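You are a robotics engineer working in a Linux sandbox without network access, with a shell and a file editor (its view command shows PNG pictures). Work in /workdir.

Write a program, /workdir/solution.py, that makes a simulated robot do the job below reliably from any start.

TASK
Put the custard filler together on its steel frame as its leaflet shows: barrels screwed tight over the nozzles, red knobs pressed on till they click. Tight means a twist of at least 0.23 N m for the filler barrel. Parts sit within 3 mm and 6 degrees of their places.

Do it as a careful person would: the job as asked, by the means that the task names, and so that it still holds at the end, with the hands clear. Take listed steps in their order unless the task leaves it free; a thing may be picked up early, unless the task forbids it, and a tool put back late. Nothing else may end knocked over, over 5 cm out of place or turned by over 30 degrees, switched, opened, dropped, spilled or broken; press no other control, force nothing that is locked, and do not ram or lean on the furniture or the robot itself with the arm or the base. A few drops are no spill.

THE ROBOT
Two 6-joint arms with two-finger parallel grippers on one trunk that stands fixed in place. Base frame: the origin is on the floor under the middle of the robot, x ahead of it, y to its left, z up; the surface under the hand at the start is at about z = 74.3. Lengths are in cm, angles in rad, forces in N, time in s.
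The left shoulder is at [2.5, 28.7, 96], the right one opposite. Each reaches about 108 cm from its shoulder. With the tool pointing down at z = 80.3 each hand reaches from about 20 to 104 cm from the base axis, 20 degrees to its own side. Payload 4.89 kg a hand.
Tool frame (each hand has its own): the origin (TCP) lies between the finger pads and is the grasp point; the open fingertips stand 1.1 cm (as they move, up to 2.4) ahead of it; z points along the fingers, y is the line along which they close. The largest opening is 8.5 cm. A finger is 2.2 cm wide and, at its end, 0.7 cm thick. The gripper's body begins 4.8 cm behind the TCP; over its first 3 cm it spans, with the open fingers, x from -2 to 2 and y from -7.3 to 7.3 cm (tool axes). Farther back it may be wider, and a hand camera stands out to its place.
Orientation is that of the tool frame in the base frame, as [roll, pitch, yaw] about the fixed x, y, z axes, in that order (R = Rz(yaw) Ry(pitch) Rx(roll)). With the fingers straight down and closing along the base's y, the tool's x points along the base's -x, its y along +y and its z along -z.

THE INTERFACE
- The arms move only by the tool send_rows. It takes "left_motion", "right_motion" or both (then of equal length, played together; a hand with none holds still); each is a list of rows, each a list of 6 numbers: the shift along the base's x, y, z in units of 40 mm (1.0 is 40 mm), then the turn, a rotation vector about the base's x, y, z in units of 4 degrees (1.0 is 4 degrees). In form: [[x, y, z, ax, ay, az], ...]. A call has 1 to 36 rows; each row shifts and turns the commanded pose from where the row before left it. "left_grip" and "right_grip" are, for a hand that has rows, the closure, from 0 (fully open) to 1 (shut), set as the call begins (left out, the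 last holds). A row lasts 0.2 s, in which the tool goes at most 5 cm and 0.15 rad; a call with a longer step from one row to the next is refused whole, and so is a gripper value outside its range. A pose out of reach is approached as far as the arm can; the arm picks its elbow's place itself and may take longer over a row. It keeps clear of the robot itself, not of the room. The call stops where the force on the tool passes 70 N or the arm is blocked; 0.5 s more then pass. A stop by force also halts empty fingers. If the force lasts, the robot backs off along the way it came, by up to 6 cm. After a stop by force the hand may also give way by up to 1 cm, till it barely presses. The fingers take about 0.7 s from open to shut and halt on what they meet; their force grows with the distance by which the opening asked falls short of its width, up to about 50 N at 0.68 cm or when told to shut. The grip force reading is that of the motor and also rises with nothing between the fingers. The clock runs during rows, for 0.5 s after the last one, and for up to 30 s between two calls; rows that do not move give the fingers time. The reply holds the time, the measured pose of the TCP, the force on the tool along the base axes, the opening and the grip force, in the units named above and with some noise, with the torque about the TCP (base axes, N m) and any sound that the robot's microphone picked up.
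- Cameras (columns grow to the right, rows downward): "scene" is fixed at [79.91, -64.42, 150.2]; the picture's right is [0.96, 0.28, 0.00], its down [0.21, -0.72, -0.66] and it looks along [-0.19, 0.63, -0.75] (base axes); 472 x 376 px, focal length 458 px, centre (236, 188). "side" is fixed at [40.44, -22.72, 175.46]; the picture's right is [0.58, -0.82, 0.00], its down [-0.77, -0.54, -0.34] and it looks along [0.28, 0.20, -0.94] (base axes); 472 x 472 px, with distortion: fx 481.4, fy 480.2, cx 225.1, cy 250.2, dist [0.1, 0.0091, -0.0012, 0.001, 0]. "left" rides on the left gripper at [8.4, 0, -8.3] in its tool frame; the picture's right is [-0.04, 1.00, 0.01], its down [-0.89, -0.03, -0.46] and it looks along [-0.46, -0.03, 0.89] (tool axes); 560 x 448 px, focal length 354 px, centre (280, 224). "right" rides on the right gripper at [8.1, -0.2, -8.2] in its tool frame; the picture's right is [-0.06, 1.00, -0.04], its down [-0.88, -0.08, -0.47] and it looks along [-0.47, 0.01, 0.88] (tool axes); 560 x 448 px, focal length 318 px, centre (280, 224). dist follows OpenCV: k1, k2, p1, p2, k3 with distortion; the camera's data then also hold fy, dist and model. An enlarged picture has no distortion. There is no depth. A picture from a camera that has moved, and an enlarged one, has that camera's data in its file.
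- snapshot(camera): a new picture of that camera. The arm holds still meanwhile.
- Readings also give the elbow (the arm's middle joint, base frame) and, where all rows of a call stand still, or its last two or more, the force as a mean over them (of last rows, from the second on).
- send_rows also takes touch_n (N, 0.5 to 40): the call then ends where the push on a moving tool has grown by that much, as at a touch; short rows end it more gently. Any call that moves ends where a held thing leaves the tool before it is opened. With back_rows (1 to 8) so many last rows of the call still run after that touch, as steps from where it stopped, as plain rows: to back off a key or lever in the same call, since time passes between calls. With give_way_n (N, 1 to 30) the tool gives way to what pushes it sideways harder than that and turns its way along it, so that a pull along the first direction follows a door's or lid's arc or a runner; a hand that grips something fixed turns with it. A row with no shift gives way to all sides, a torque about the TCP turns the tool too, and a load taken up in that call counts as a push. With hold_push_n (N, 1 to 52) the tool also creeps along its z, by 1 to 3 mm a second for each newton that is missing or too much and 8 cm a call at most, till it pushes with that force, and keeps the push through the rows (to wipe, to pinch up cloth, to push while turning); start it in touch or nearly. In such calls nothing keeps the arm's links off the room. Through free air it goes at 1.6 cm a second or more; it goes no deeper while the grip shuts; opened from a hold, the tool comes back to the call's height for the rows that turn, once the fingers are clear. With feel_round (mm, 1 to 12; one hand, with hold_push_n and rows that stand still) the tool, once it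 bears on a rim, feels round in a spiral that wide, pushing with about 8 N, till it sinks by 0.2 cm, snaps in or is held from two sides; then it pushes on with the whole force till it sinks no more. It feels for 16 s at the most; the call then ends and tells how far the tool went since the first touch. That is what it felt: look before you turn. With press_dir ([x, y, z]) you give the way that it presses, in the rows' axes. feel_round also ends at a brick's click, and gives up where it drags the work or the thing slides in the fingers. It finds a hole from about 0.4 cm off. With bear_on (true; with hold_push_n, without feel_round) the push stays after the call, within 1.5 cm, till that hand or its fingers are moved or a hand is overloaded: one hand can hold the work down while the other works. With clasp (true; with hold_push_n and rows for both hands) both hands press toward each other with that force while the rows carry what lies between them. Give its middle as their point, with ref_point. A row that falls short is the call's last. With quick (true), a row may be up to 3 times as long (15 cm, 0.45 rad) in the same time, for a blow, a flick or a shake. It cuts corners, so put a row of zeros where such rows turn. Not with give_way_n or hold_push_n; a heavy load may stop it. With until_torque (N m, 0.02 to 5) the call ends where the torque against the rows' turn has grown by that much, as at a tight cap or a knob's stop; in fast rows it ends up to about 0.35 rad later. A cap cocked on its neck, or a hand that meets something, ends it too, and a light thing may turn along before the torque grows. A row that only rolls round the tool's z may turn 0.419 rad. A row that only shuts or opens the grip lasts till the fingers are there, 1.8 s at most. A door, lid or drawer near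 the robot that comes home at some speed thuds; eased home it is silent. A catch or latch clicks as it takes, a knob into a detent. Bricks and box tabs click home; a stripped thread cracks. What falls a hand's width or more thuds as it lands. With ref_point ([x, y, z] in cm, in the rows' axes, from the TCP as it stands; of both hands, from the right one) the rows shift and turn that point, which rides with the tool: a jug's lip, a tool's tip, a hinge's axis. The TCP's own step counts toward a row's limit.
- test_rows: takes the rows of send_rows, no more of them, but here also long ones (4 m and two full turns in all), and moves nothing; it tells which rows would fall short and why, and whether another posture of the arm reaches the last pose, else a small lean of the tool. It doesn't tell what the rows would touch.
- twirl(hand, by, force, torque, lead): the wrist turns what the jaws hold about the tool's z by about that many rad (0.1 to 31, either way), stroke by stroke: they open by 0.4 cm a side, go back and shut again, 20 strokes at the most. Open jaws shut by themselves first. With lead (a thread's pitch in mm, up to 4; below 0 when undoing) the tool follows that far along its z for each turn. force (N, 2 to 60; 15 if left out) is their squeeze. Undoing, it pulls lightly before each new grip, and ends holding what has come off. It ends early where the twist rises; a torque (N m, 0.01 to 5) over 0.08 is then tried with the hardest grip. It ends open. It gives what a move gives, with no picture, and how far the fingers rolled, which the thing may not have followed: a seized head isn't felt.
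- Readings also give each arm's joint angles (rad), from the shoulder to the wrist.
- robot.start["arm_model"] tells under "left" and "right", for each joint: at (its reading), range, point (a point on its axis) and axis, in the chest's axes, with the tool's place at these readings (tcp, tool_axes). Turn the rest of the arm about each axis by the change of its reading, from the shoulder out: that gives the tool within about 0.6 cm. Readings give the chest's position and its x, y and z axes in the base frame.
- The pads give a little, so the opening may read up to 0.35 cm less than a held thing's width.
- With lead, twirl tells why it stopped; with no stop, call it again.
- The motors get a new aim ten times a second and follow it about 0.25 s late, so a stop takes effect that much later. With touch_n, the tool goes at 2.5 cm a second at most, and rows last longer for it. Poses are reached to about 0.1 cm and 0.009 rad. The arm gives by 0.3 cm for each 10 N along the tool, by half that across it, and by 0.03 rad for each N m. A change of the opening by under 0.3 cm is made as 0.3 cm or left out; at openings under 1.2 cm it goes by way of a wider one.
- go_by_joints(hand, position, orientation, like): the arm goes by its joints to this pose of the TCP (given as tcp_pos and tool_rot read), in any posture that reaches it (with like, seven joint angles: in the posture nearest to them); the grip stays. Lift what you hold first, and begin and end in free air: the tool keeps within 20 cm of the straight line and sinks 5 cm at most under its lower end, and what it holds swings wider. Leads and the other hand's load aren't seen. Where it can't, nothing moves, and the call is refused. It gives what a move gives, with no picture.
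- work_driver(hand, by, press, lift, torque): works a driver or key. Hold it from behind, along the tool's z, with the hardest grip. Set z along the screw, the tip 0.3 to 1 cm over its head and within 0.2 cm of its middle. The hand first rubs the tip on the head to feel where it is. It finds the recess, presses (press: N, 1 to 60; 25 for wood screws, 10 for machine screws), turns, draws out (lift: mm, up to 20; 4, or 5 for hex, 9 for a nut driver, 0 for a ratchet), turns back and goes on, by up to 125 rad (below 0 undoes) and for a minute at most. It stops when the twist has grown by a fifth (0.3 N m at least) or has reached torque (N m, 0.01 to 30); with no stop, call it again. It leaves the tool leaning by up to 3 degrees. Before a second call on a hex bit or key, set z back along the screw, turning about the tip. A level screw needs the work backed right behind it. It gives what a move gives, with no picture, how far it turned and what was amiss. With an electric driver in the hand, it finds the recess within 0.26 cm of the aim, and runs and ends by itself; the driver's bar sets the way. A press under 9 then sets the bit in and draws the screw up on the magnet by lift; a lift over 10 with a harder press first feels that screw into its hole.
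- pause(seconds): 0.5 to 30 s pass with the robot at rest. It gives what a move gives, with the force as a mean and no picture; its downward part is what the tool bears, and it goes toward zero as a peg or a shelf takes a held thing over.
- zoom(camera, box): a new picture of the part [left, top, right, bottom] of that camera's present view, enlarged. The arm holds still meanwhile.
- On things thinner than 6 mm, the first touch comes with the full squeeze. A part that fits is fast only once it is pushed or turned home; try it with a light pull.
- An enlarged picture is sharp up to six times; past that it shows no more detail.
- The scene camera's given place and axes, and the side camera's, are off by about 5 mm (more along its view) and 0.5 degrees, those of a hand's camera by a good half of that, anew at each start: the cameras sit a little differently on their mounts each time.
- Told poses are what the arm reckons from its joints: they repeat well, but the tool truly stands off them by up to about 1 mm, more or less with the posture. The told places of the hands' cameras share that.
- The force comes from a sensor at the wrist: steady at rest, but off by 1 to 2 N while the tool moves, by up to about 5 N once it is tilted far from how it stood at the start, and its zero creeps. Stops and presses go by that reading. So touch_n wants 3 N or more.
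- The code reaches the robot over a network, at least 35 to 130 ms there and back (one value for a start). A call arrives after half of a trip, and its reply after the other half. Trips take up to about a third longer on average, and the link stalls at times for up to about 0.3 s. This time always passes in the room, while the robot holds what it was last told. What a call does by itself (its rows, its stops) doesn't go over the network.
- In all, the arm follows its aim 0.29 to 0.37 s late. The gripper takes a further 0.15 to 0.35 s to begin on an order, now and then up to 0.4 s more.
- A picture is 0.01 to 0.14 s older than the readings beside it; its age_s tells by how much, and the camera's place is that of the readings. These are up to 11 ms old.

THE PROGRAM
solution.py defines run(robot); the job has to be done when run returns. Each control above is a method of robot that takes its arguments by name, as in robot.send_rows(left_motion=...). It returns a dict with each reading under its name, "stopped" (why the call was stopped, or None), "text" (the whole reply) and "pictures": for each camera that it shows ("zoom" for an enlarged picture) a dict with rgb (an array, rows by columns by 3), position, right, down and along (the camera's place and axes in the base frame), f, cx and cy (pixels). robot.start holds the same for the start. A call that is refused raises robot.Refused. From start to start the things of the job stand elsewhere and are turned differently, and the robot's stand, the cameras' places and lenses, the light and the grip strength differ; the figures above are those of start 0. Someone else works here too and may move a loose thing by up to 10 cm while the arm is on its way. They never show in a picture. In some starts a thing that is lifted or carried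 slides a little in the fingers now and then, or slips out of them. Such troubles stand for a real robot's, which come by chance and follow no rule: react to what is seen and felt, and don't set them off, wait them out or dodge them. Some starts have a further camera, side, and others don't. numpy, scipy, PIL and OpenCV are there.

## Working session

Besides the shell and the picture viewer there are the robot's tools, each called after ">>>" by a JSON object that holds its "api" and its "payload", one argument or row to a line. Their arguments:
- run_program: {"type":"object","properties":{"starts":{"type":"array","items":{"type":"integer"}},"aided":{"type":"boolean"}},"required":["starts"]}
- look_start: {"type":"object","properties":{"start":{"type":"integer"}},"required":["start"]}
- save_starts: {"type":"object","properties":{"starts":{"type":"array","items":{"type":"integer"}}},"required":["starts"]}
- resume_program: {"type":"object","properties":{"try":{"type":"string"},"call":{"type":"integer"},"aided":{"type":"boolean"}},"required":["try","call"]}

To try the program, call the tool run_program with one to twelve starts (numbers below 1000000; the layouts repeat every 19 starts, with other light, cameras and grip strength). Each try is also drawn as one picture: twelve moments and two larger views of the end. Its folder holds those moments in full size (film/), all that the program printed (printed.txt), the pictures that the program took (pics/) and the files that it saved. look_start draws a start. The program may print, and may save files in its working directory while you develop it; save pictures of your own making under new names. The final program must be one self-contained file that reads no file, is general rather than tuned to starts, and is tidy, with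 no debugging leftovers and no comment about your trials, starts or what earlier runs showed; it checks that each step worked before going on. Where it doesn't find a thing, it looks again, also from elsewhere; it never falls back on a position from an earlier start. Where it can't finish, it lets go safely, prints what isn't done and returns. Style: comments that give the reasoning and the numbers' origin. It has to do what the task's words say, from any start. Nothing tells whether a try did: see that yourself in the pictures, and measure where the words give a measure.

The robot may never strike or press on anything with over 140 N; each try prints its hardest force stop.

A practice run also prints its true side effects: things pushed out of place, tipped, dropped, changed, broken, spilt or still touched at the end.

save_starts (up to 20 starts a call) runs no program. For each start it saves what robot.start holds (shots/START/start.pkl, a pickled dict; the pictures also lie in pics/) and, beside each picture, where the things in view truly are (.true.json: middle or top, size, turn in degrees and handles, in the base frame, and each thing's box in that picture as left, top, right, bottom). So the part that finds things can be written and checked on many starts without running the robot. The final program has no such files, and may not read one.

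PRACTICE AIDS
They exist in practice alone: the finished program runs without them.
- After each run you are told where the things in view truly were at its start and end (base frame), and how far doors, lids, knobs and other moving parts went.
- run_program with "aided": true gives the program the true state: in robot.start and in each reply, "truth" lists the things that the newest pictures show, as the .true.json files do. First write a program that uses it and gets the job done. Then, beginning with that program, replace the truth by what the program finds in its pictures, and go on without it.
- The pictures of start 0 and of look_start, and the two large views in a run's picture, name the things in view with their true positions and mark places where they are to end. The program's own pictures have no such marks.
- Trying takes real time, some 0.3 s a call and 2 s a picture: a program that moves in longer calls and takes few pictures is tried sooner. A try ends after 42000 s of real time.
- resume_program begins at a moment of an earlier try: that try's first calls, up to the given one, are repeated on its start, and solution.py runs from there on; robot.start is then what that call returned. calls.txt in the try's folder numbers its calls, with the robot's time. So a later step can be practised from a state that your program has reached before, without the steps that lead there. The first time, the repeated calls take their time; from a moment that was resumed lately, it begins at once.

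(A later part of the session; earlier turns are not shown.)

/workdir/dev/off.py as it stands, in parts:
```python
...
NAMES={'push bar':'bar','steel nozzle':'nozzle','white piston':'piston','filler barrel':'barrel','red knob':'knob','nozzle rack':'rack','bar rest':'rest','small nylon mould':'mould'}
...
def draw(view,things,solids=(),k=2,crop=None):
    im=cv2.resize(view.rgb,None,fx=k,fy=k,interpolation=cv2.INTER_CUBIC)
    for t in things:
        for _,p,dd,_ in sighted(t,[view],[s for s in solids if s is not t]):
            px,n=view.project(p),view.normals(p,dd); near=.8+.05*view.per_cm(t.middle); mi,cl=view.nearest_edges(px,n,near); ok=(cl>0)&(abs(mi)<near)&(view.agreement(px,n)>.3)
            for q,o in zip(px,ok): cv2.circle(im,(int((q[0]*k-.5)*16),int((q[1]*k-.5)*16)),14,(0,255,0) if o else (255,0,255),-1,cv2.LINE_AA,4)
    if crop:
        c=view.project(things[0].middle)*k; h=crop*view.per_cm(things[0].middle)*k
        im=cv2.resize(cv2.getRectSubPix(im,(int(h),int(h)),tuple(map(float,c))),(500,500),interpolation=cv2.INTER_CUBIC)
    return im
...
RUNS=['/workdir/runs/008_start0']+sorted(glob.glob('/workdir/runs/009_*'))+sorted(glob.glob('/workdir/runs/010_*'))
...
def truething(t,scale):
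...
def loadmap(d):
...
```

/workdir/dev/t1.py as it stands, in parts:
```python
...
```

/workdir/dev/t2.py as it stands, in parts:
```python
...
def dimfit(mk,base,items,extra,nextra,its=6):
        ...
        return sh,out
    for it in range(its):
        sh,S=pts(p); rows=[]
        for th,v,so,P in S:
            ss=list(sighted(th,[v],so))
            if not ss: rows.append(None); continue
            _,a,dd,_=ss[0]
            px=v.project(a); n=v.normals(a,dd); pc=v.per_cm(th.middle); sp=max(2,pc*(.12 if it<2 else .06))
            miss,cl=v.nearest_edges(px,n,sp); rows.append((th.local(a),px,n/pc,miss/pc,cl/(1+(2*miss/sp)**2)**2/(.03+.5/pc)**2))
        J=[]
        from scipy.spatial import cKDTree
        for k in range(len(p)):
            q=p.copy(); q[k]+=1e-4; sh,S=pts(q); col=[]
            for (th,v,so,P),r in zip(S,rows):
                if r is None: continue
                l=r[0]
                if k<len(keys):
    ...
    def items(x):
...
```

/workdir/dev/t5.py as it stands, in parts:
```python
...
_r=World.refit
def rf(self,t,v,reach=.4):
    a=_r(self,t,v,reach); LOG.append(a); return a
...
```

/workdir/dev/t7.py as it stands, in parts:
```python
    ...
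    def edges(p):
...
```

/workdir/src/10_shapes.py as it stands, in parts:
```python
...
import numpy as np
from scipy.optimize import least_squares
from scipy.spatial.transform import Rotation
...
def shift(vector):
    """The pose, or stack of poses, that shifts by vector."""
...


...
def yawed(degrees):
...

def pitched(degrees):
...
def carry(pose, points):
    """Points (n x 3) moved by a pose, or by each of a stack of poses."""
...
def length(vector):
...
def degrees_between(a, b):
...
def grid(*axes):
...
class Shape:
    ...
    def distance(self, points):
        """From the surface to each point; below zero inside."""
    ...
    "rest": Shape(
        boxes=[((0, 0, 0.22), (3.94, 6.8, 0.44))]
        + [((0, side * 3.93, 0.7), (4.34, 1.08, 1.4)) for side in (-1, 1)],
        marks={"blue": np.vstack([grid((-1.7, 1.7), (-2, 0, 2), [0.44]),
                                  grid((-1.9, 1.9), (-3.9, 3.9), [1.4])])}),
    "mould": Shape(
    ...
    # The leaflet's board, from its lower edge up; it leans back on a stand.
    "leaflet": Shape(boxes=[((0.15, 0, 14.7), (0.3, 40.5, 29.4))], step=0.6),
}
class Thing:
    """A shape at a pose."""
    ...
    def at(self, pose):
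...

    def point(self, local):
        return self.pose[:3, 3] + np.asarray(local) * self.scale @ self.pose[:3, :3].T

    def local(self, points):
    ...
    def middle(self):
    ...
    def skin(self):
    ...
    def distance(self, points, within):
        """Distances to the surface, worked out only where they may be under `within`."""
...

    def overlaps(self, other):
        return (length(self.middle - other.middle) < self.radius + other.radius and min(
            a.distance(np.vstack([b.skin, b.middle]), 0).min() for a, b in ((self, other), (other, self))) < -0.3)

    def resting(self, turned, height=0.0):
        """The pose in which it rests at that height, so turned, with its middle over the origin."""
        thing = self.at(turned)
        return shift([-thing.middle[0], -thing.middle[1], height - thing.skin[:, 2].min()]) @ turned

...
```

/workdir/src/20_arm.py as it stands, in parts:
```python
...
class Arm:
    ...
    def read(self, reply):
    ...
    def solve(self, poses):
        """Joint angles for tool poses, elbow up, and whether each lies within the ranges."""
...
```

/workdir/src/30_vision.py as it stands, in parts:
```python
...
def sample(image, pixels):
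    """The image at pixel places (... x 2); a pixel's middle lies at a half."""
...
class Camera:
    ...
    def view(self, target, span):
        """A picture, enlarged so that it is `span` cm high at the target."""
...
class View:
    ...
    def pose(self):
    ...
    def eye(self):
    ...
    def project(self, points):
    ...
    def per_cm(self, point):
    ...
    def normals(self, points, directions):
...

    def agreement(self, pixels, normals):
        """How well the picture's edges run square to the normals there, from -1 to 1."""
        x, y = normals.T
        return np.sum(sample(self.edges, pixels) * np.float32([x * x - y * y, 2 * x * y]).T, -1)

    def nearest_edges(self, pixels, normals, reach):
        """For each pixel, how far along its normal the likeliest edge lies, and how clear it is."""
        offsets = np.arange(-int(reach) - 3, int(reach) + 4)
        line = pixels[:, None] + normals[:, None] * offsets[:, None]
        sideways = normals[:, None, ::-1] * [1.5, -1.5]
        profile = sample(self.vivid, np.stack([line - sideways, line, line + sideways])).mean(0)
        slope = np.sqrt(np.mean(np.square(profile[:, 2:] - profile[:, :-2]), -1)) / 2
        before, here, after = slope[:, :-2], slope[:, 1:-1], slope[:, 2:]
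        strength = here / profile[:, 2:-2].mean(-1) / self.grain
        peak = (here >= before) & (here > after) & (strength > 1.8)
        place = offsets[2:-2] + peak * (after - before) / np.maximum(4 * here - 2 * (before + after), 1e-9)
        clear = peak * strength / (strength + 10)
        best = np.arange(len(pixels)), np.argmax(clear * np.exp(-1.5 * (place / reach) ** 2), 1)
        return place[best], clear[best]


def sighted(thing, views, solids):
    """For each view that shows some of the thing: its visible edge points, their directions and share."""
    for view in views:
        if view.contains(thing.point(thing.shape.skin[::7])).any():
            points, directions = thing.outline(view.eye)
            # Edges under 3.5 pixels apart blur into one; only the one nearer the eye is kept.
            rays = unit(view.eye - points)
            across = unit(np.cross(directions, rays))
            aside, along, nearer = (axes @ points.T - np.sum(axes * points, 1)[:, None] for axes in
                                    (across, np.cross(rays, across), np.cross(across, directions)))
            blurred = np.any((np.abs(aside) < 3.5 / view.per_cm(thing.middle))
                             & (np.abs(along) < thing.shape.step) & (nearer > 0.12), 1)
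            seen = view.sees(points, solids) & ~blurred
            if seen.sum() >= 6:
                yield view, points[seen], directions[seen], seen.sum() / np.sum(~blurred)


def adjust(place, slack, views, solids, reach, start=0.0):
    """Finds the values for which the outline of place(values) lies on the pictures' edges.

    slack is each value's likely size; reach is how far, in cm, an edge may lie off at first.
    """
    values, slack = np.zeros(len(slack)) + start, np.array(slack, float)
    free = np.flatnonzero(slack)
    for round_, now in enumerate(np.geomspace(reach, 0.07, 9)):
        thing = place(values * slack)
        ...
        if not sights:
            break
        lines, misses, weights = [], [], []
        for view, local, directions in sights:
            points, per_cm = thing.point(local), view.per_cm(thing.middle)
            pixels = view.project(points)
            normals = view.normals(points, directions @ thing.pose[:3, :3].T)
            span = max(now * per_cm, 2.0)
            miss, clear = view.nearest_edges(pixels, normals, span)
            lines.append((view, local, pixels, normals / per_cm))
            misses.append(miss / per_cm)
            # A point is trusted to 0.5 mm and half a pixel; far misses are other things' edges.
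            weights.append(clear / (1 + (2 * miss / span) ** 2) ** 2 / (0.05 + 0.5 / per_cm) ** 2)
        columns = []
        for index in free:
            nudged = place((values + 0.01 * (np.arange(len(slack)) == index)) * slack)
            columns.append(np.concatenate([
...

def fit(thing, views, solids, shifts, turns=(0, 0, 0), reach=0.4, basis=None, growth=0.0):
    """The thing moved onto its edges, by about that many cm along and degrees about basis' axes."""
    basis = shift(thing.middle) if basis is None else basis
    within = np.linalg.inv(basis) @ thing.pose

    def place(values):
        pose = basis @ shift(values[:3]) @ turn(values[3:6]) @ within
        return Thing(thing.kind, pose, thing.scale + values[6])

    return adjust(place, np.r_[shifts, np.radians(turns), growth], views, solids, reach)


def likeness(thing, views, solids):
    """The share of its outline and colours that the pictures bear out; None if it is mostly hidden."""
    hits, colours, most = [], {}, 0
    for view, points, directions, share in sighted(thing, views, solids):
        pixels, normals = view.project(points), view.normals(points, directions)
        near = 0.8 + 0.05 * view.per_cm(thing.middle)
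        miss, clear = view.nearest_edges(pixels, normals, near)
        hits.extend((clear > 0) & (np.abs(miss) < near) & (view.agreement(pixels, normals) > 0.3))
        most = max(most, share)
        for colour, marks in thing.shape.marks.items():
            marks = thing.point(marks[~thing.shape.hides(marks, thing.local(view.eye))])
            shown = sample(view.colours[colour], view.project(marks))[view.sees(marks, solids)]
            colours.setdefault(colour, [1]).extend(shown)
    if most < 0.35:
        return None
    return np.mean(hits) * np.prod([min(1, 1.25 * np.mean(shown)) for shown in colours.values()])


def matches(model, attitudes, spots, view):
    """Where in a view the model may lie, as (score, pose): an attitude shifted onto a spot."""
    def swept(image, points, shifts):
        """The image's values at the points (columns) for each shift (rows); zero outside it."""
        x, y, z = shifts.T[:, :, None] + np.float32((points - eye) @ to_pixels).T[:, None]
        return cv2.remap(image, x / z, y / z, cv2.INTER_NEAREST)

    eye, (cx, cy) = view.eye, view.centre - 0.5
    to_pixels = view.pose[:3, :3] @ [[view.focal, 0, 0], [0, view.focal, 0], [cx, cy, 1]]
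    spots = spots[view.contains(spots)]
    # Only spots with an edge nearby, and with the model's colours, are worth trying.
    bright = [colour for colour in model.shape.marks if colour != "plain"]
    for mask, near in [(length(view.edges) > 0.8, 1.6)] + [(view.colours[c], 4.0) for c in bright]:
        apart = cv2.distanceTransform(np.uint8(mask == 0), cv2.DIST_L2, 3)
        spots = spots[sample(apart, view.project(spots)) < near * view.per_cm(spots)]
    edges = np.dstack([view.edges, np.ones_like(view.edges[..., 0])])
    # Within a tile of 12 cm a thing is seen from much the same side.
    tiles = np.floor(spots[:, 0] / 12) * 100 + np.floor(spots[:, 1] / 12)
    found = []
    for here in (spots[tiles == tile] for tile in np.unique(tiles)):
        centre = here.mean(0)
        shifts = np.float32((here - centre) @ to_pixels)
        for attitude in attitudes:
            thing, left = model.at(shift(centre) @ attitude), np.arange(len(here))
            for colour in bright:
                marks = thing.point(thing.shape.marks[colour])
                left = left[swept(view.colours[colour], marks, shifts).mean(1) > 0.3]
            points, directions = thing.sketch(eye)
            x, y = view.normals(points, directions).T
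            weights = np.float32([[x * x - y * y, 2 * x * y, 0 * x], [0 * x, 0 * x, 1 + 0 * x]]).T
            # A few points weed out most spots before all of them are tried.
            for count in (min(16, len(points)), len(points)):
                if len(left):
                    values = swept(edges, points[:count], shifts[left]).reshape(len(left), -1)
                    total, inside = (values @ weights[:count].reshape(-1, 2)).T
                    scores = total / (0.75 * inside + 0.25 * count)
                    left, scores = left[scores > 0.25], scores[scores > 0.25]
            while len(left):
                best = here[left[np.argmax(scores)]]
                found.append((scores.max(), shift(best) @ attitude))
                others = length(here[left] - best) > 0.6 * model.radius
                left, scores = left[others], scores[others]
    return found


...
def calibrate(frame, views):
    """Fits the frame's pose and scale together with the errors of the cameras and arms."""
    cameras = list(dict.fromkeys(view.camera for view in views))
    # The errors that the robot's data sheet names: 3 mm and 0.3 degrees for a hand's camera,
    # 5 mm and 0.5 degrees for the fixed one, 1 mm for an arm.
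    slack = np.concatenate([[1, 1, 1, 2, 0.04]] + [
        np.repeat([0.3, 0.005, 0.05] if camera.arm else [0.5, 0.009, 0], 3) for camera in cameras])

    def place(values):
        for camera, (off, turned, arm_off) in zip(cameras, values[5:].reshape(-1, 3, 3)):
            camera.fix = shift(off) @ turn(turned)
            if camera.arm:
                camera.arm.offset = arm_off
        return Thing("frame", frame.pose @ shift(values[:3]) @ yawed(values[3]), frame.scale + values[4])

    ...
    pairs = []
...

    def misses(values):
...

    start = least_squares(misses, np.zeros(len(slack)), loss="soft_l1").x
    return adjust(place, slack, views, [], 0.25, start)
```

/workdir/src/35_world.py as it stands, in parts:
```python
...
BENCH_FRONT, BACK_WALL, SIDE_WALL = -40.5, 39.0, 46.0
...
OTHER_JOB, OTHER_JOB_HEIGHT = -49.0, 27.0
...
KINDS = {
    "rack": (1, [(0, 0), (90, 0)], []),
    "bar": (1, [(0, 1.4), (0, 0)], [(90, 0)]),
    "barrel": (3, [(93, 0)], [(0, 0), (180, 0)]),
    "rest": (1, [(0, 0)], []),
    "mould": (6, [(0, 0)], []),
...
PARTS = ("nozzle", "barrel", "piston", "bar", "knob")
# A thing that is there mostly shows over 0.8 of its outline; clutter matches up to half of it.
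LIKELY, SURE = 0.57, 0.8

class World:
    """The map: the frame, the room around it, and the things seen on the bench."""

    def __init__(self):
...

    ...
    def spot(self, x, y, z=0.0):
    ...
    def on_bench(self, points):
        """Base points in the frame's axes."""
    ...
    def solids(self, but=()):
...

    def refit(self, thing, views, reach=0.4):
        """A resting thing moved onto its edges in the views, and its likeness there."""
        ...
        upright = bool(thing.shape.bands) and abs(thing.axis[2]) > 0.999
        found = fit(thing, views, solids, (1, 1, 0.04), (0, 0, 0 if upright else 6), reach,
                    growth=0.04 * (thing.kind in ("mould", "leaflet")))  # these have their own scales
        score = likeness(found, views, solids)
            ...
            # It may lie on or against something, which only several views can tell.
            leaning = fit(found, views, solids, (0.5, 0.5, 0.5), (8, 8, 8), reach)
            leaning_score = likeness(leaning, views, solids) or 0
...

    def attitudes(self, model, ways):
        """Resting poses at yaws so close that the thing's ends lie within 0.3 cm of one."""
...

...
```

```bash
cd /workdir && python3 - <<'E'
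s=open('/workdir/src/30_vision.py').read()
s=s.replace('''def matches(model, attitudes, spots, view):
    """Where in a view the model may lie, as (score, pose): an attitude shifted onto a spot."""''','''def matches(models, spots, view):
    """Where in a view a thing may lie, as (score, thing): one of its models shifted onto a spot."""''')
s=s.replace("for colour in model.shape.marks if","for colour in models[0].shape.marks if")
s=s.replace('''        for attitude in attitudes:
            thing, left = model.at(shift(centre) @ attitude), np.arange(len(here))''','''        for model in models:
            thing, left = model.moved(shift(centre)), np.arange(len(here))''')
s=s.replace('''found.append((scores.max(), shift(best) @ attitude))
                others = length(here[left] - best) > 0.6 * model.radius''','''found.append((scores.max(), model.moved(shift(best))))
                others = length(here[left] - best) > 1.5''')
s=s.replace('''    def nearest_edges(self, pixels, normals, reach):''','''    def nearest_edges(self, pixels, normals, reach, per_cm):''')
s=s.replace('''        sideways = normals[:, None, ::-1] * [1.5, -1.5]
        profile = sample(self.vivid, np.stack([line - sideways, line, line + sideways])).mean(0)
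''','''        # Averaging over 3 mm of the edge brings a faint one out of the grain.
        sideways = np.multiply.outer(np.linspace(-0.15, 0.15, 5), normals[:, None, ::-1] * [1, -1])
        profile = sample(self.vivid, line + per_cm * sideways).mean(0)
''')
s=s.replace("view.nearest_edges(pixels, normals, span)","view.nearest_edges(pixels, normals, span, per_cm)")
s=s.replace('''        near = 0.8 + 0.05 * view.per_cm(thing.middle)
        miss, clear = view.nearest_edges(pixels, normals, near)''','''        per_cm = view.per_cm(thing.middle)
        near = 0.8 + 0.06 * per_cm
        miss, clear = view.nearest_edges(pixels, normals, near, per_cm)''')
open('/workdir/src/30_vision.py','w').write(s)
s=open('/workdir/dev/off.py').read(); s=s.replace("nearest_edges(px,n,near)","nearest_edges(px,n,near,view.per_cm(t.middle))").replace(".8+.05*",".8+.06*"); open('/workdir/dev/off.py','w').write(s)
s=open('/workdir/dev/t2.py').read(); s=s.replace("nearest_edges(px,n,sp)","nearest_edges(px,n,sp,pc)"); open('/workdir/dev/t2.py','w').write(s)
s=open('/workdir/src/10_shapes.py').read()
s=s.replace('''    def point(self, local):''','''    def moved(self, motion):
        return self.at(motion @ self.pose)

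    def point(self, local):''')
s=s.replace("(3.94, 6.8, 0.44))]","(3.98, 7.27, 0.44))]").replace("((0, side * 3.93, 0.7), (4.34, 1.08, 1.4))","((0, side * 4.13, 0.71), (4.36, 0.99, 1.42))").replace("(-3.9, 3.9), [1.4])","(-4.1, 4.1), [1.42])")
a=s.index("    def overlaps("); b=s.index("    def resting(")
s=s[:a]+'''    def overlaps(self, other):
        apart = length(self.middle - other.middle)
        if apart > self.radius + other.radius:
            return False
        return apart < 0.8 or min(self.distance(other.skin, 0).min(), other.distance(self.skin, 0).min()) < -0.25

'''+s[b:]
s=s.replace('''        """The pose in which it rests at that height, so turned, with its middle over the origin."""
        thing = self.at(turned)
        return shift([-thing.middle[0], -thing.middle[1], height - thing.skin[:, 2].min()]) @ turned''','''        """The thing so turned, resting at that height with its middle over the origin."""
        thing = self.at(turned)
        return thing.moved(shift(-np.r_[thing.middle[:2], thing.skin[:, 2].min() - height]))''')
s=s.replace("((0.15, 0, 14.7), (0.3, 40.5, 29.4))","((0.15, 0, 15.25), (0.3, 42.0, 30.5))")
open('/workdir/src/10_shapes.py','w').write(s)
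s=open('/workdir/src/35_world.py').read()
a=s.index("    def attitudes("); 
s=s[:a]+'''    def models(self, kind, ways):
        """The kind in each way to rest, at yaws so close that its ends lie within 0.3 cm of one."""
        model = Thing(kind, np.eye(4), self.frame.scale)
        return [model.resting(yawed(yaw) @ pitched(tilt), height * model.scale)
                for tilt, height in ways
                for yaw in np.arange(0, 180 if model.shape.boxes else 360 if tilt % 180 else 1,
                                     np.degrees(0.6 / model.radius))]

    def search(self, models, spots, views, wanted):
        """Puts up to `wanted` things like the models on the map, the best borne out first."""
        guesses = [match for view in views for match in matches(models, spots, view)]
        goal, tried, doubtful = len(self.things) + wanted, [], []

        def has_room(thing):
            return len(self.things) < goal and not any(thing.overlaps(other) for other in self.solids())

        for _, guess in sorted(guesses, key=lambda match: -match[0])[:600]:
            # A fit can settle on the wrong edges, so each place gets up to three tries.
            if sum(length(guess.middle - middle) < 0.8 for middle in tried) < 3:
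                if len(doubtful) < 12 + 3 * wanted and has_room(guess):
                    tried.append(guess.middle)
                    thing, score = self.refit(guess, views)
                    if score and score > SURE and has_room(thing):
                        self.things.append(thing)
                    elif score:
                        doubtful.append((score, thing))
        for score, thing in sorted(doubtful, key=lambda pair: -pair[0]):
            if score > least_likeness(thing) and has_room(thing):
                self.things.append(thing)

    def missing(self, kind):
        return KINDS[kind][0] - sum(thing.kind == kind for thing in self.things)

    def find_leaflet(self, views):
        """Maps the leaflet, which leans back by 30 degrees somewhere behind the frame."""
        spots = carry(self.frame.pose, grid(np.arange(10, 28, 0.35), np.arange(-16, 16, 0.35), [0.56]))
        models = [Thing("leaflet", yawed(self.frame.yaw + yaw) @ pitched(30), scale)
                  for yaw, scale in grid(np.arange(-9, 10, 1.5), np.arange(0.9, 1.11, 0.025))]
        self.search(models, spots, views, 1)

    def find_missing(self, views, fallen=False):
        """Searches the views for whatever the map lacks."""
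        spots = carry(self.frame.pose, grid(np.arange(BENCH_FRONT, BACK_WALL, 0.35),
                                            np.arange(OTHER_JOB, SIDE_WALL, 0.35), [0]))
        for kind, (_, usual, unusual) in KINDS.items():
            if self.missing(kind):
                self.search(self.models(kind, usual + unusual * fallen), spots, views, self.missing(kind))
'''
a=s.index("# A thing that is there mostly"); b=s.index("class World:")
s=s[:a]+'''SURE = 0.8  # a likeness that clutter never reaches


def least_likeness(thing):
    """Clutter can match half of a grey thing's outline, but it seldom has the right colour too."""
    return 0.45 if set(thing.shape.marks) - {"plain"} else 0.57


'''+s[b:]
open('/workdir/src/35_world.py','w').write(s)
E
dev/par.sh t5.py 0
```

```text
rt0 16s |lea1 100/0 [16.8 -7.1] -0.3 |rac1 92/0 |bar1 98/0 |bar3 66/32 |res1 58/23 e0.2 |mou6 66/27 |pis3 86/0 |noz3 94/0 |kno3 84/0
rt2 14s |lea1 100/0 [17.3 -2.9] 3.6 |rac1 98/0 |bar1 98/0 |bar3 67/47 |res0 100/0 |mou1 64/29 |pis3 80/0 |noz3 87/0 |kno3 84/0
rt4 13s |lea1 99/0 [17.9  5.3] 0.7 |rac1 96/0 |bar1 89/57 |bar3 82/0 |res1 75/0 e0.2 |mou3 63/46 |pis1 92/54 |noz3 94/0 e0.2 |kno3 85/0
rt6 18s |lea1 99/0 [17.7  4.8] 0.9 |rac1 99/0 |bar1 98/0 |bar3 71/46 |res1 52/0 e0.6 |mou6 65/27 |pis3 78/26 |noz3 85/0 |kno3 94/0
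rt8 16s |lea1 86/0 [15.7 -1.6] 1.7 |rac1 91/0 |bar1 92/0 |bar3 55/40 e0.2 |res1 80/0 |mou2 82/44 |pis3 70/32 |noz3 81/0 |kno3 92/0
t10 14s |lea1 98/0 [19.  -1.3] 0.6 |rac1 100/0 |bar1 98/0 |bar3 74/0 |res1 79/24 |mou6 58/9 |pis3 83/0 |noz3 87/0 |kno3 92/0
t12 16s |lea1 100/0 [17.8  0. ] 3.1 |rac1 97/0 |bar1 98/0 |bar3 77/42 |res0 100/34 |mou6 65/7 |pis3 85/0 |noz3 90/0 |kno3 92/0
t14 16s |lea1 100/0 [16.7 -1.7] 5.2 |rac1 98/0 |bar1 98/0 |bar3 67/34 |res1 74/0 |mou6 58/21 |pis3 89/0 |noz3 93/0 |kno3 84/0
t16 18s |lea1 100/0 [18.1 -0.6] 1.0 |rac1 96/0 |bar1 90/0 |bar3 75/42 |res1 85/0 |mou6 67/46 |pis3 82/0 |noz3 93/22 |kno3 83/0
t18 15s |lea1 99/0 [16.8 -0.5] -0.8 |rac1 96/0 |bar1 86/0 |bar3 74/44 |res1 66/25 e0.4 |mou6 63/8 |pis3 81/13 |noz3 90/0 |kno3 77/0
t23 16s |lea1 99/0 [17.9  5.3] 0.7 |rac1 96/0 |bar1 99/0 |bar3 76/46 |res1 63/41 |mou6 66/23 |pis3 83/0 |noz3 88/0 |kno3 92/0
rt1 13s |lea1 100/0 [18.3  2.3] -0.5 |rac1 97/0 |bar1 98/0 |bar3 72/38 |res1 66/0 |mou1 86/46 |pis3 83/0 |noz3 93/0 |kno3 70/0
rt3 14s |lea1 89/0 [18.2  5.6] -0.8 |rac1 98/0 |bar1 97/0 |bar3 79/44 |res0 100/9 |mou3 88/31 |pis3 70/48 |noz3 96/0 |kno3 92/0
rt5 15s |lea1 95/0 [19.3 -0.4] 0.0 |rac1 86/0 |bar1 99/0 |bar3 72/48 |res1 60/60 e0.5 |mou0 100/31 |pis3 82/44 |noz3 91/0 |kno3 88/0
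rt7 14s |lea1 100/0 [17.3 -1.2] -3.6 |rac1 97/0 |bar1 98/0 |bar3 74/53 |res0 100/0 |mou3 74/35 |pis2 75/52 |noz3 85/0 |kno3 92/0
rt9 12s |lea1 100/0 [18.3 -0.6] -1.6 |rac1 98/0 |bar1 99/0 |bar3 81/0 |res1 75/0 e0.3 |mou1 88/46 |pis3 84/14 |noz3 93/0 |kno3 92/0
t11 13s |lea1 98/0 [18.3 -0. ] 0.0 |rac1 96/0 |bar1 98/0 |bar2 78/40 |res0 100/45 |mou6 88/0 |pis3 86/0 |noz3 93/0 |kno3 85/0
t13 15s |lea1 90/0 [18.3 -8.7] 0.4 |rac1 97/0 |bar1 98/0 |bar3 80/0 |res0 100/26 |mou6 65/34 |pis3 85/37 |noz3 90/0 |kno3 89/0
t15 17s |lea1 95/0 [18.5  4.8] -1.1 |rac1 97/0 |bar1 90/0 |bar3 78/52 |res1 68/8 e0.3 |mou6 61/29 |pis3 90/6 |noz3 85/0 |kno3 87/0
t17 16s |lea1 100/0 [17.2 -7.1] 3.5 |rac1 97/0 |bar1 96/0 |bar3 70/52 |res0 100/22 |mou6 61/18 |pis3 85/11 |noz3 87/0 |kno3 83/0
t20 16s |lea1 97/0 [18.2  2.3] -0.5 |rac1 97/0 |bar1 98/0 |bar3 65/44 |res1 83/0 |mou6 63/0 |pis3 77/32 |noz3 99/0 |kno3 89/0
t27 18s |lea1 96/78 [15.8 -3. ] 1.7 |rac1 97/0 |bar1 92/0 |bar3 69/45 |res1 79/54 |mou6 61/45 |pis3 86/0 |noz3 86/0 |kno3 88/0
```

```bash
cd /workdir/dev && cat > t6.py <<'E'
from off import *
for i,kind in((11,'barrel'),(7,'piston'),(4,'piston'),(13,'rest'),(12,'rest')):
    world,cams,views,T=loadmap(RUNS[i]); V=[v for v in views if v.tag!='cal']
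    spots = carry(world.frame.pose, grid(np.arange(BENCH_FRONT, BACK_WALL, 0.35),np.arange(OTHER_JOB, SIDE_WALL, 0.35), [0]))
    G=sorted([m for v in V for m in matches(world.models(kind,KINDS[kind][1]),spots,v)],key=lambda m:-m[0])
    for t in T:
        if NAMES[t['name']]!=(kind if kind!='rest' else 'bar'): continue
        th=truething(t,world.frame.scale)
        if kind!='rest' and any(th.overlaps(x) for x in world.things): continue
        print(i,kind,world.on_bench(th.middle),[likeness(th,[v],world.solids()) for v in V],len(G))
        for k,(sc,g) in [(k,g) for k,g in enumerate(G) if length(g[1].middle-th.middle)<1.5][:4]:
            f,l=world.refit(g,V); print('  ',k,round(sc,2),g.middle-th.middle,degrees_between(g.axis,th.axis).round(),'->',f.middle-th.middle,degrees_between(f.axis,th.axis).round(),l)
E
OMP_NUM_THREADS=1 python3 t6.py
```

```text
11 barrel [ 7.57 35.32  2.14] [None, np.float64(0.47058823529411764), None, None, np.float64(0.5669291338582677), None, None, None, None, None, None] 210
7 piston [ 4.98 -5.11  4.94] [np.float64(0.7619047619047619), None, None, None, None, np.float64(0.725), None] 215
   39 0.45 [ 0.35 -0.19 -0.01] 0.0 -> [ 0.22 -0.08 -0.01] 0.0 0.5192307692307693
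   106 0.32 [ 0.1   0.55 -0.01] 0.0 -> [-0.03  0.56 -0.01] 0.0 0.1891891891891892
4 piston [-21.21  -2.52   4.78] [None, None, None, np.float64(0.8363636363636363), None, None, np.float64(0.5869565217391305)] 272
   9 0.63 [-0.09  0.41 -0.09] 0.0 -> [-0.    0.53 -0.1 ] 0.0 0.5428571428571428
   42 0.47 [-0.44  0.37 -0.09] 0.0 -> [-0.31  0.32 -0.08] 0.0 0.4019607843137255
   49 0.44 [-0.05  0.06 -0.09] 0.0 -> [-0.06 -0.11 -0.09] 0.0 0.7450980392156863
   113 0.36 [-0.48  0.71 -0.09] 0.0 -> [-0.47  0.67 -0.09] 0.0 0.21153846153846154
4 piston [-18.86 -27.91   4.78] [None, None, None, None, None, None, None] 272
13 rest [-13.27  -0.7    2.05] [np.float64(0.9754098360655737), None, None, np.float64(0.967032967032967), None, None, np.float64(1.0), None, np.float64(0.9716981132075472), None, None] 129
   64 0.32 [-0.01  0.35 -1.34] 0.0 -> [ 0.11  0.41 -1.35] 0.0 0.26045863476718456
12 rest [-11.57  -6.67   1.89] [np.float64(1.0), None, None, None, None, None, np.float64(0.98), None, np.float64(1.0), None, None] 150
   50 0.36 [-0.2   0.73 -1.17] 0.0 -> [-0.25  0.79 -1.17] 0.0 0.226429039833105
   52 0.36 [ 0.12  0.01 -1.17] 0.0 -> [ 0.12 -0.   -1.17] 0.0 0.344173589609735
   91 0.29 [-0.25 -0.32 -1.17] 0.0 -> [-0.33 -0.19 -1.17] 0.0 0.23852132161458334
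   125 0.27 [ 0.12  0.01 -1.17] 0.0 -> [-0.04  0.03 -1.18] 0.0 0.4403874546430687
```

```bash
cd /workdir && python3 - <<'E'
s=open('/workdir/src/30_vision.py').read()
a=s.index("    def agreement("); b=s.index("def sighted(")
s=s[:a]+'''    def edges_across(self, pixels, normals, reach, per_cm):
        """Along each pixel's normal, pixel by pixel: the edges' exact offsets and how clear they are."""
        offsets = np.arange(-int(reach) - 3, int(reach) + 4)
        line = pixels[:, None] + normals[:, None] * offsets[:, None]
        # Averaging over 3 mm of the edge brings a faint one out of the grain.
        sideways = np.multiply.outer(np.linspace(-0.15, 0.15, 5), normals[:, None, ::-1] * [1, -1])
        profile = sample(self.vivid, line + per_cm * sideways).mean(0)
        slope = np.sqrt(np.mean(np.square(profile[:, 2:] - profile[:, :-2]), -1)) / 2
        before, here, after = slope[:, :-2], slope[:, 1:-1], slope[:, 2:]
        strength = here / profile[:, 2:-2].mean(-1) / self.grain
        aligned = np.sum(sample(self.edges, line[:, 2:-2]) * doubled(normals)[:, None], -1) > 0.2
        peak = (here >= before) & (here > after) & (strength > 1.5) & aligned
        place = offsets[2:-2] + peak * (after - before) / np.maximum(4 * here - 2 * (before + after), 1e-9)
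        return place, peak * strength / (strength + 8)


def doubled(normals):
    x, y = normals.T
    return np.c_[x * x - y * y, 2 * x * y]


'''+s[b:]
a=s.index("def adjust("); b=s.index("def fit(")
s=s[:a]+'''def adjust(place, slack, views, solids, start=None):
    """Finds the values for which the outline of place(values) lies on the pictures' edges.

    slack is each value's likely size. Without a start, a first round tries 3000 sets of values,
    because the least-squares rounds would cling to whatever edges happen to lie nearest.
    """
    slack = np.array(slack, float)
    values, free = np.zeros(len(slack)) if start is None else start, np.flatnonzero(slack)
    for round_, reach in enumerate([1.2] * (start is None) + [0.2, 0.15, 0.11, 0.08, 0.07]):
        thing = place(values * slack)
        if round_ in (0, 1, 3):
            sights = [(view, thing.local(points), directions @ thing.pose[:3, :3])
                      for view, points, directions, _ in sighted(thing, views, solids)]
        if not sights:
            break
        nudged = []
        for index in free:
            other = place((values + 0.01 * (np.arange(len(slack)) == index)) * slack)
            nudged.append([view.project(other.point(local)) for view, local, _ in sights])
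        thing = place(values * slack)
        draw = np.random.default_rng(0)
        trials = draw.normal(size=(3000, len(free))) * draw.uniform(0, 1.3, (3000, 1))
        votes, normal_matrix, pull = 1e-9, np.eye(len(free)), -values[free]
        for (view, local, directions), *others in zip(sights, *nudged):
            points, per_cm = thing.point(local), view.per_cm(thing.middle)
            pixels = view.project(points)
            normals = view.normals(points, directions @ thing.pose[:3, :3].T)
            slopes = np.sum((np.array(others) - pixels) * normals, -1) / 0.01
            span, rows = max(reach * per_cm, 2.0), np.arange(len(points))
            offsets, clear = view.edges_across(pixels, normals, span, per_cm)
            if reach > 1:
                blur = 0.5 + 0.06 * per_cm
                field = np.pad(gaussian_filter1d(clear, blur) * blur, ((0, 0), (1, 1)))
                columns = np.clip(trials @ slopes + field.shape[1] / 2, 0, field.shape[1] - 1)
                votes = votes + field[rows, columns.astype(int)].sum(1)
                continue
            best = rows, np.argmax(clear * np.exp(-1.5 * (offsets / span) ** 2), 1)
            # A point is trusted to 0.5 mm and half a pixel; far misses are other things' edges.
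            weights = clear[best] / (1 + (2 * offsets[best] / span) ** 2) ** 2 / (0.05 * per_cm + 0.5) ** 2
            normal_matrix = normal_matrix + (slopes * weights) @ slopes.T
            pull = pull + (slopes * weights) @ offsets[best]
        if reach > 1:
            values[free] = trials[np.argmax(votes * (1 - 0.03 * length(trials)))]
        else:
            values[free] += np.linalg.solve(normal_matrix, pull)
    return place(values * slack)


'''+s[b:]
s=s.replace("turns=(0, 0, 0), reach=0.4, basis=None","turns=(0, 0, 0), basis=None").replace("growth], views, solids, reach)","growth], views, solids)")
s=s.replace("return adjust(place, slack, views, [], 0.25, start)","return adjust(place, slack, views, [], start)")
s=s.replace('''        miss, clear = view.nearest_edges(pixels, normals, near, per_cm)
        hits.extend((clear > 0) & (np.abs(miss) < near) & (view.agreement(pixels, normals) > 0.3))''','''        offsets, clear = view.edges_across(pixels, normals, near, per_cm)
        hits.extend(np.any((clear > 0) & (np.abs(offsets) < near), 1))''')
s=s.replace('''            x, y = view.normals(points, directions).T
            weights = np.float32([[x * x - y * y, 2 * x * y, 0 * x], [0 * x, 0 * x, 1 + 0 * x]]).T''','''            a, b = doubled(view.normals(points, directions)).T
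            weights = np.float32([[a, b, 0 * a], [0 * a, 0 * a, 1 + 0 * a]]).T''')
s=s.replace('''    # Only spots with an edge nearby, and with the model's colours, are worth trying.
''','''    # Only spots near the thing's colour, or for a grey thing near an edge, are worth trying.
''')
s=s.replace("[(length(view.edges) > 0.8, 1.6)] + [(view.colours[c], 4.0) for c in bright]","[(view.colours[c], 4.0) for c in bright] or [(length(view.edges) > 0.8, 1.6)]")
s=s.replace('''        spots = spots[sample(apart, view.project(spots)) < near * view.per_cm(spots)]''','''        spots = spots[sample(apart, view.project(spots + models[0].middle)) < near * view.per_cm(spots)]''')
s=s.replace("left[scores > 0.25], scores[scores > 0.25]","left[scores > 0.2], scores[scores > 0.2]")
open('/workdir/src/30_vision.py','w').write(s)
s=open('/workdir/src/10_shapes.py').read()
s=s.replace("from scipy.optimize","from scipy.ndimage import gaussian_filter1d\nfrom scipy.optimize")
open('/workdir/src/10_shapes.py','w').write(s)
s=open('/workdir/src/35_world.py').read()
s=s.replace("def refit(self, thing, views, reach=0.4):","def refit(self, thing, views):")
s=s.replace("(1, 1, 0.04), (0, 0, 0 if upright else 6), reach,","(0.4, 0.4, 0.03), (0, 0, 0 if upright else 20 / thing.radius),")
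s=s.replace("(0.5, 0.5, 0.5), (8, 8, 8), reach)","(0.2, 0.2, 0.4), [25 / thing.radius] * 3)")
s=s.replace('''growth=0.04 * (thing.kind in ("mould", "leaflet")))''','''growth={"mould": 0.04, "leaflet": 0.015}.get(thing.kind, 0))''')
open('/workdir/src/35_world.py','w').write(s)
s=open('/workdir/dev/off.py').read()
s=s.replace("mi,cl=view.nearest_edges(px,n,near,view.per_cm(t.middle)); ok=(cl>0)&(abs(mi)<near)&(view.agreement(px,n)>.3)","mi,cl=view.edges_across(px,n,near,view.per_cm(t.middle)); ok=((cl>0)&(abs(mi)<near)).any(1)")
open('/workdir/dev/off.py','w').write(s)
s=open('/workdir/dev/t5.py').read().replace(",reach=.4","").replace(",reach)",")"); open('/workdir/dev/t5.py','w').write(s)
E
dev/par.sh t1.py | grep like | awk '{print $1,$7,$(NF-3),$(NF-1)}' | tr '\n' ';'; echo; dev/par.sh t5.py 0 | sed 's/\[.*\] *[-0-9.]*//'
```

```text
rt0 0.02 0.93 0.82;rt2 -0.01 0.95 0.86;rt4 0.08 0.95 0.95;rt6 0.04 0.95 0.86;rt8 -0.03 0.95 0.93;t10 -0.01 0.95 0.88;t12 -0.00 0.95 0.91;t14 0.04 0.95 0.87;t16 -0.02 0.93 0.85;t18 -0.02 0.91 0.82;t23 0.02 0.95 0.89;rt1 -0.01 0.96 0.92;rt3 0.00 0.94 0.82;rt5 0.01 0.96 0.94;rt7 0.04 0.95 0.88;rt9 0.04 0.96 0.90;t11 0.04 0.95 0.86;t13 0.05 0.93 0.85;t15 0.01 0.96 0.89;t17 -0.04 0.94 0.77;t20 -0.05 0.96 0.90;t27 -0.09 0.95 0.87;
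rt0 21s |lea1 100/0  |rac1 93/0 |bar1 97/0 |bar3 69/34 |res1 62/34 e0.2 |mou6 80/33 |pis3 87/0 |noz3 95/0 |kno3 84/0
rt2 15s |lea1 100/0  |rac1 98/0 |bar1 98/0 |bar3 70/49 |res0 100/0 |mou1 89/30 |pis3 82/31 |noz3 88/0 |kno3 84/0
rt4 15s |lea1 100/0  |rac1 96/0 |bar1 90/0 |bar3 86/0 |res1 77/36 e0.2 |mou3 90/56 |pis2 80/36 |noz3 94/0 e0.2 |kno3 85/0
rt6 19s |lea1 100/0  |rac1 99/0 |bar1 98/0 |bar3 74/46 |res1 54/41 e0.5 |mou6 73/29 |pis3 80/0 |noz3 86/0 |kno3 93/0
rt8 18s |lea1 87/0  |rac1 91/0 |bar1 92/0 |bar3 57/42 e0.2 |res1 83/0 |mou2 83/39 |pis3 73/28 |noz3 83/0 |kno3 94/0 e0.2
t10 14s |lea1 98/0  |rac1 100/0 |bar1 98/0 |bar3 80/0 |res1 82/0 |mou6 63/21 |pis3 86/0 |noz3 88/0 |kno3 92/0
t12 19s |lea1 100/0  |rac1 98/0 |bar1 99/0 |bar3 80/0 |res1 56/28 |mou6 77/41 |pis3 88/0 |noz3 90/0 |kno3 92/0
t14 15s |lea1 100/0  |rac1 98/0 |bar1 98/0 |bar3 70/36 |res1 78/44 |mou6 87/0 |pis3 89/0 |noz3 93/0 |kno3 81/0
t16 16s |lea1 100/0  |rac1 97/0 |bar1 90/0 |bar3 79/42 |res1 87/0 |mou6 81/0 |pis3 86/0 |noz3 92/24 |kno3 83/0
t18 16s |lea1 99/0  |rac1 97/0 |bar1 88/0 |bar3 77/47 |res1 74/35 e0.4 |mou6 82/0 |pis3 84/18 |noz3 90/0 |kno3 79/0
t23 17s |lea1 99/0  |rac1 96/0 |bar1 99/0 |bar3 79/44 |res1 74/46 |mou6 83/0 |pis3 83/0 |noz3 88/0 |kno3 92/0
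rt1 16s |lea1 100/0  |rac1 98/0 |bar1 99/0 |bar3 76/73 e5.2 |res1 68/16 |mou2 63/54 |pis3 86/0 |noz3 93/0 |kno3 71/0
rt3 15s |lea1 99/0  |rac1 99/0 |bar1 97/0 |bar3 79/46 |res0 100/18 |mou3 88/34 |pis3 80/21 |noz3 96/0 |kno3 92/0
rt5 16s |lea1 95/0  |rac1 87/0 |bar1 99/0 |bar3 76/49 |res1 65/59 e0.5 |mou0 100/38 |pis3 82/44 |noz3 92/0 |kno3 88/0
rt7 17s |lea1 100/0  |rac1 98/0 |bar1 98/0 |bar3 77/45 |res0 100/0 |mou3 83/44 |pis3 77/37 |noz3 85/0 |kno3 92/0
rt9 15s |lea1 100/0  |rac1 98/0 |bar1 98/0 |bar3 79/50 |res1 78/36 e0.3 |mou1 90/37 |pis3 85/14 |noz3 95/0 |kno3 92/0
t11 16s |lea1 98/0  |rac1 96/0 |bar1 98/0 |bar3 74/38 |res1 53/49 e0.5 |mou6 88/0 |pis3 87/0 |noz3 93/0 |kno3 87/0
t13 18s |lea1 90/0  |rac1 98/0 |bar1 98/0 |bar3 83/0 |res0 100/35 |mou6 64/50 |pis3 87/45 |noz3 90/0 |kno3 89/0
t15 14s |lea1 96/0  |rac1 97/0 |bar1 98/0 |bar3 81/0 |res1 73/14 e0.3 |mou6 82/0 |pis3 93/23 |noz3 86/0 |kno3 87/0
t17 16s |lea1 100/0  |rac1 97/0 |bar1 97/0 |bar3 72/52 |res0 100/23 |mou6 80/0 |pis3 86/10 |noz3 88/0 |kno3 84/0
t20 17s |lea1 97/0  |rac1 98/0 |bar1 98/0 |bar3 69/47 |res1 83/0 |mou6 72/48 |pis3 81/31 |noz3 99/0 |kno3 89/0
t27 17s |lea1 97/78  |rac1 98/0 |bar1 92/0 |bar3 71/40 |res1 80/0 |mou6 88/0 |pis3 87/0 |noz3 89/0 |kno3 88/0
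```

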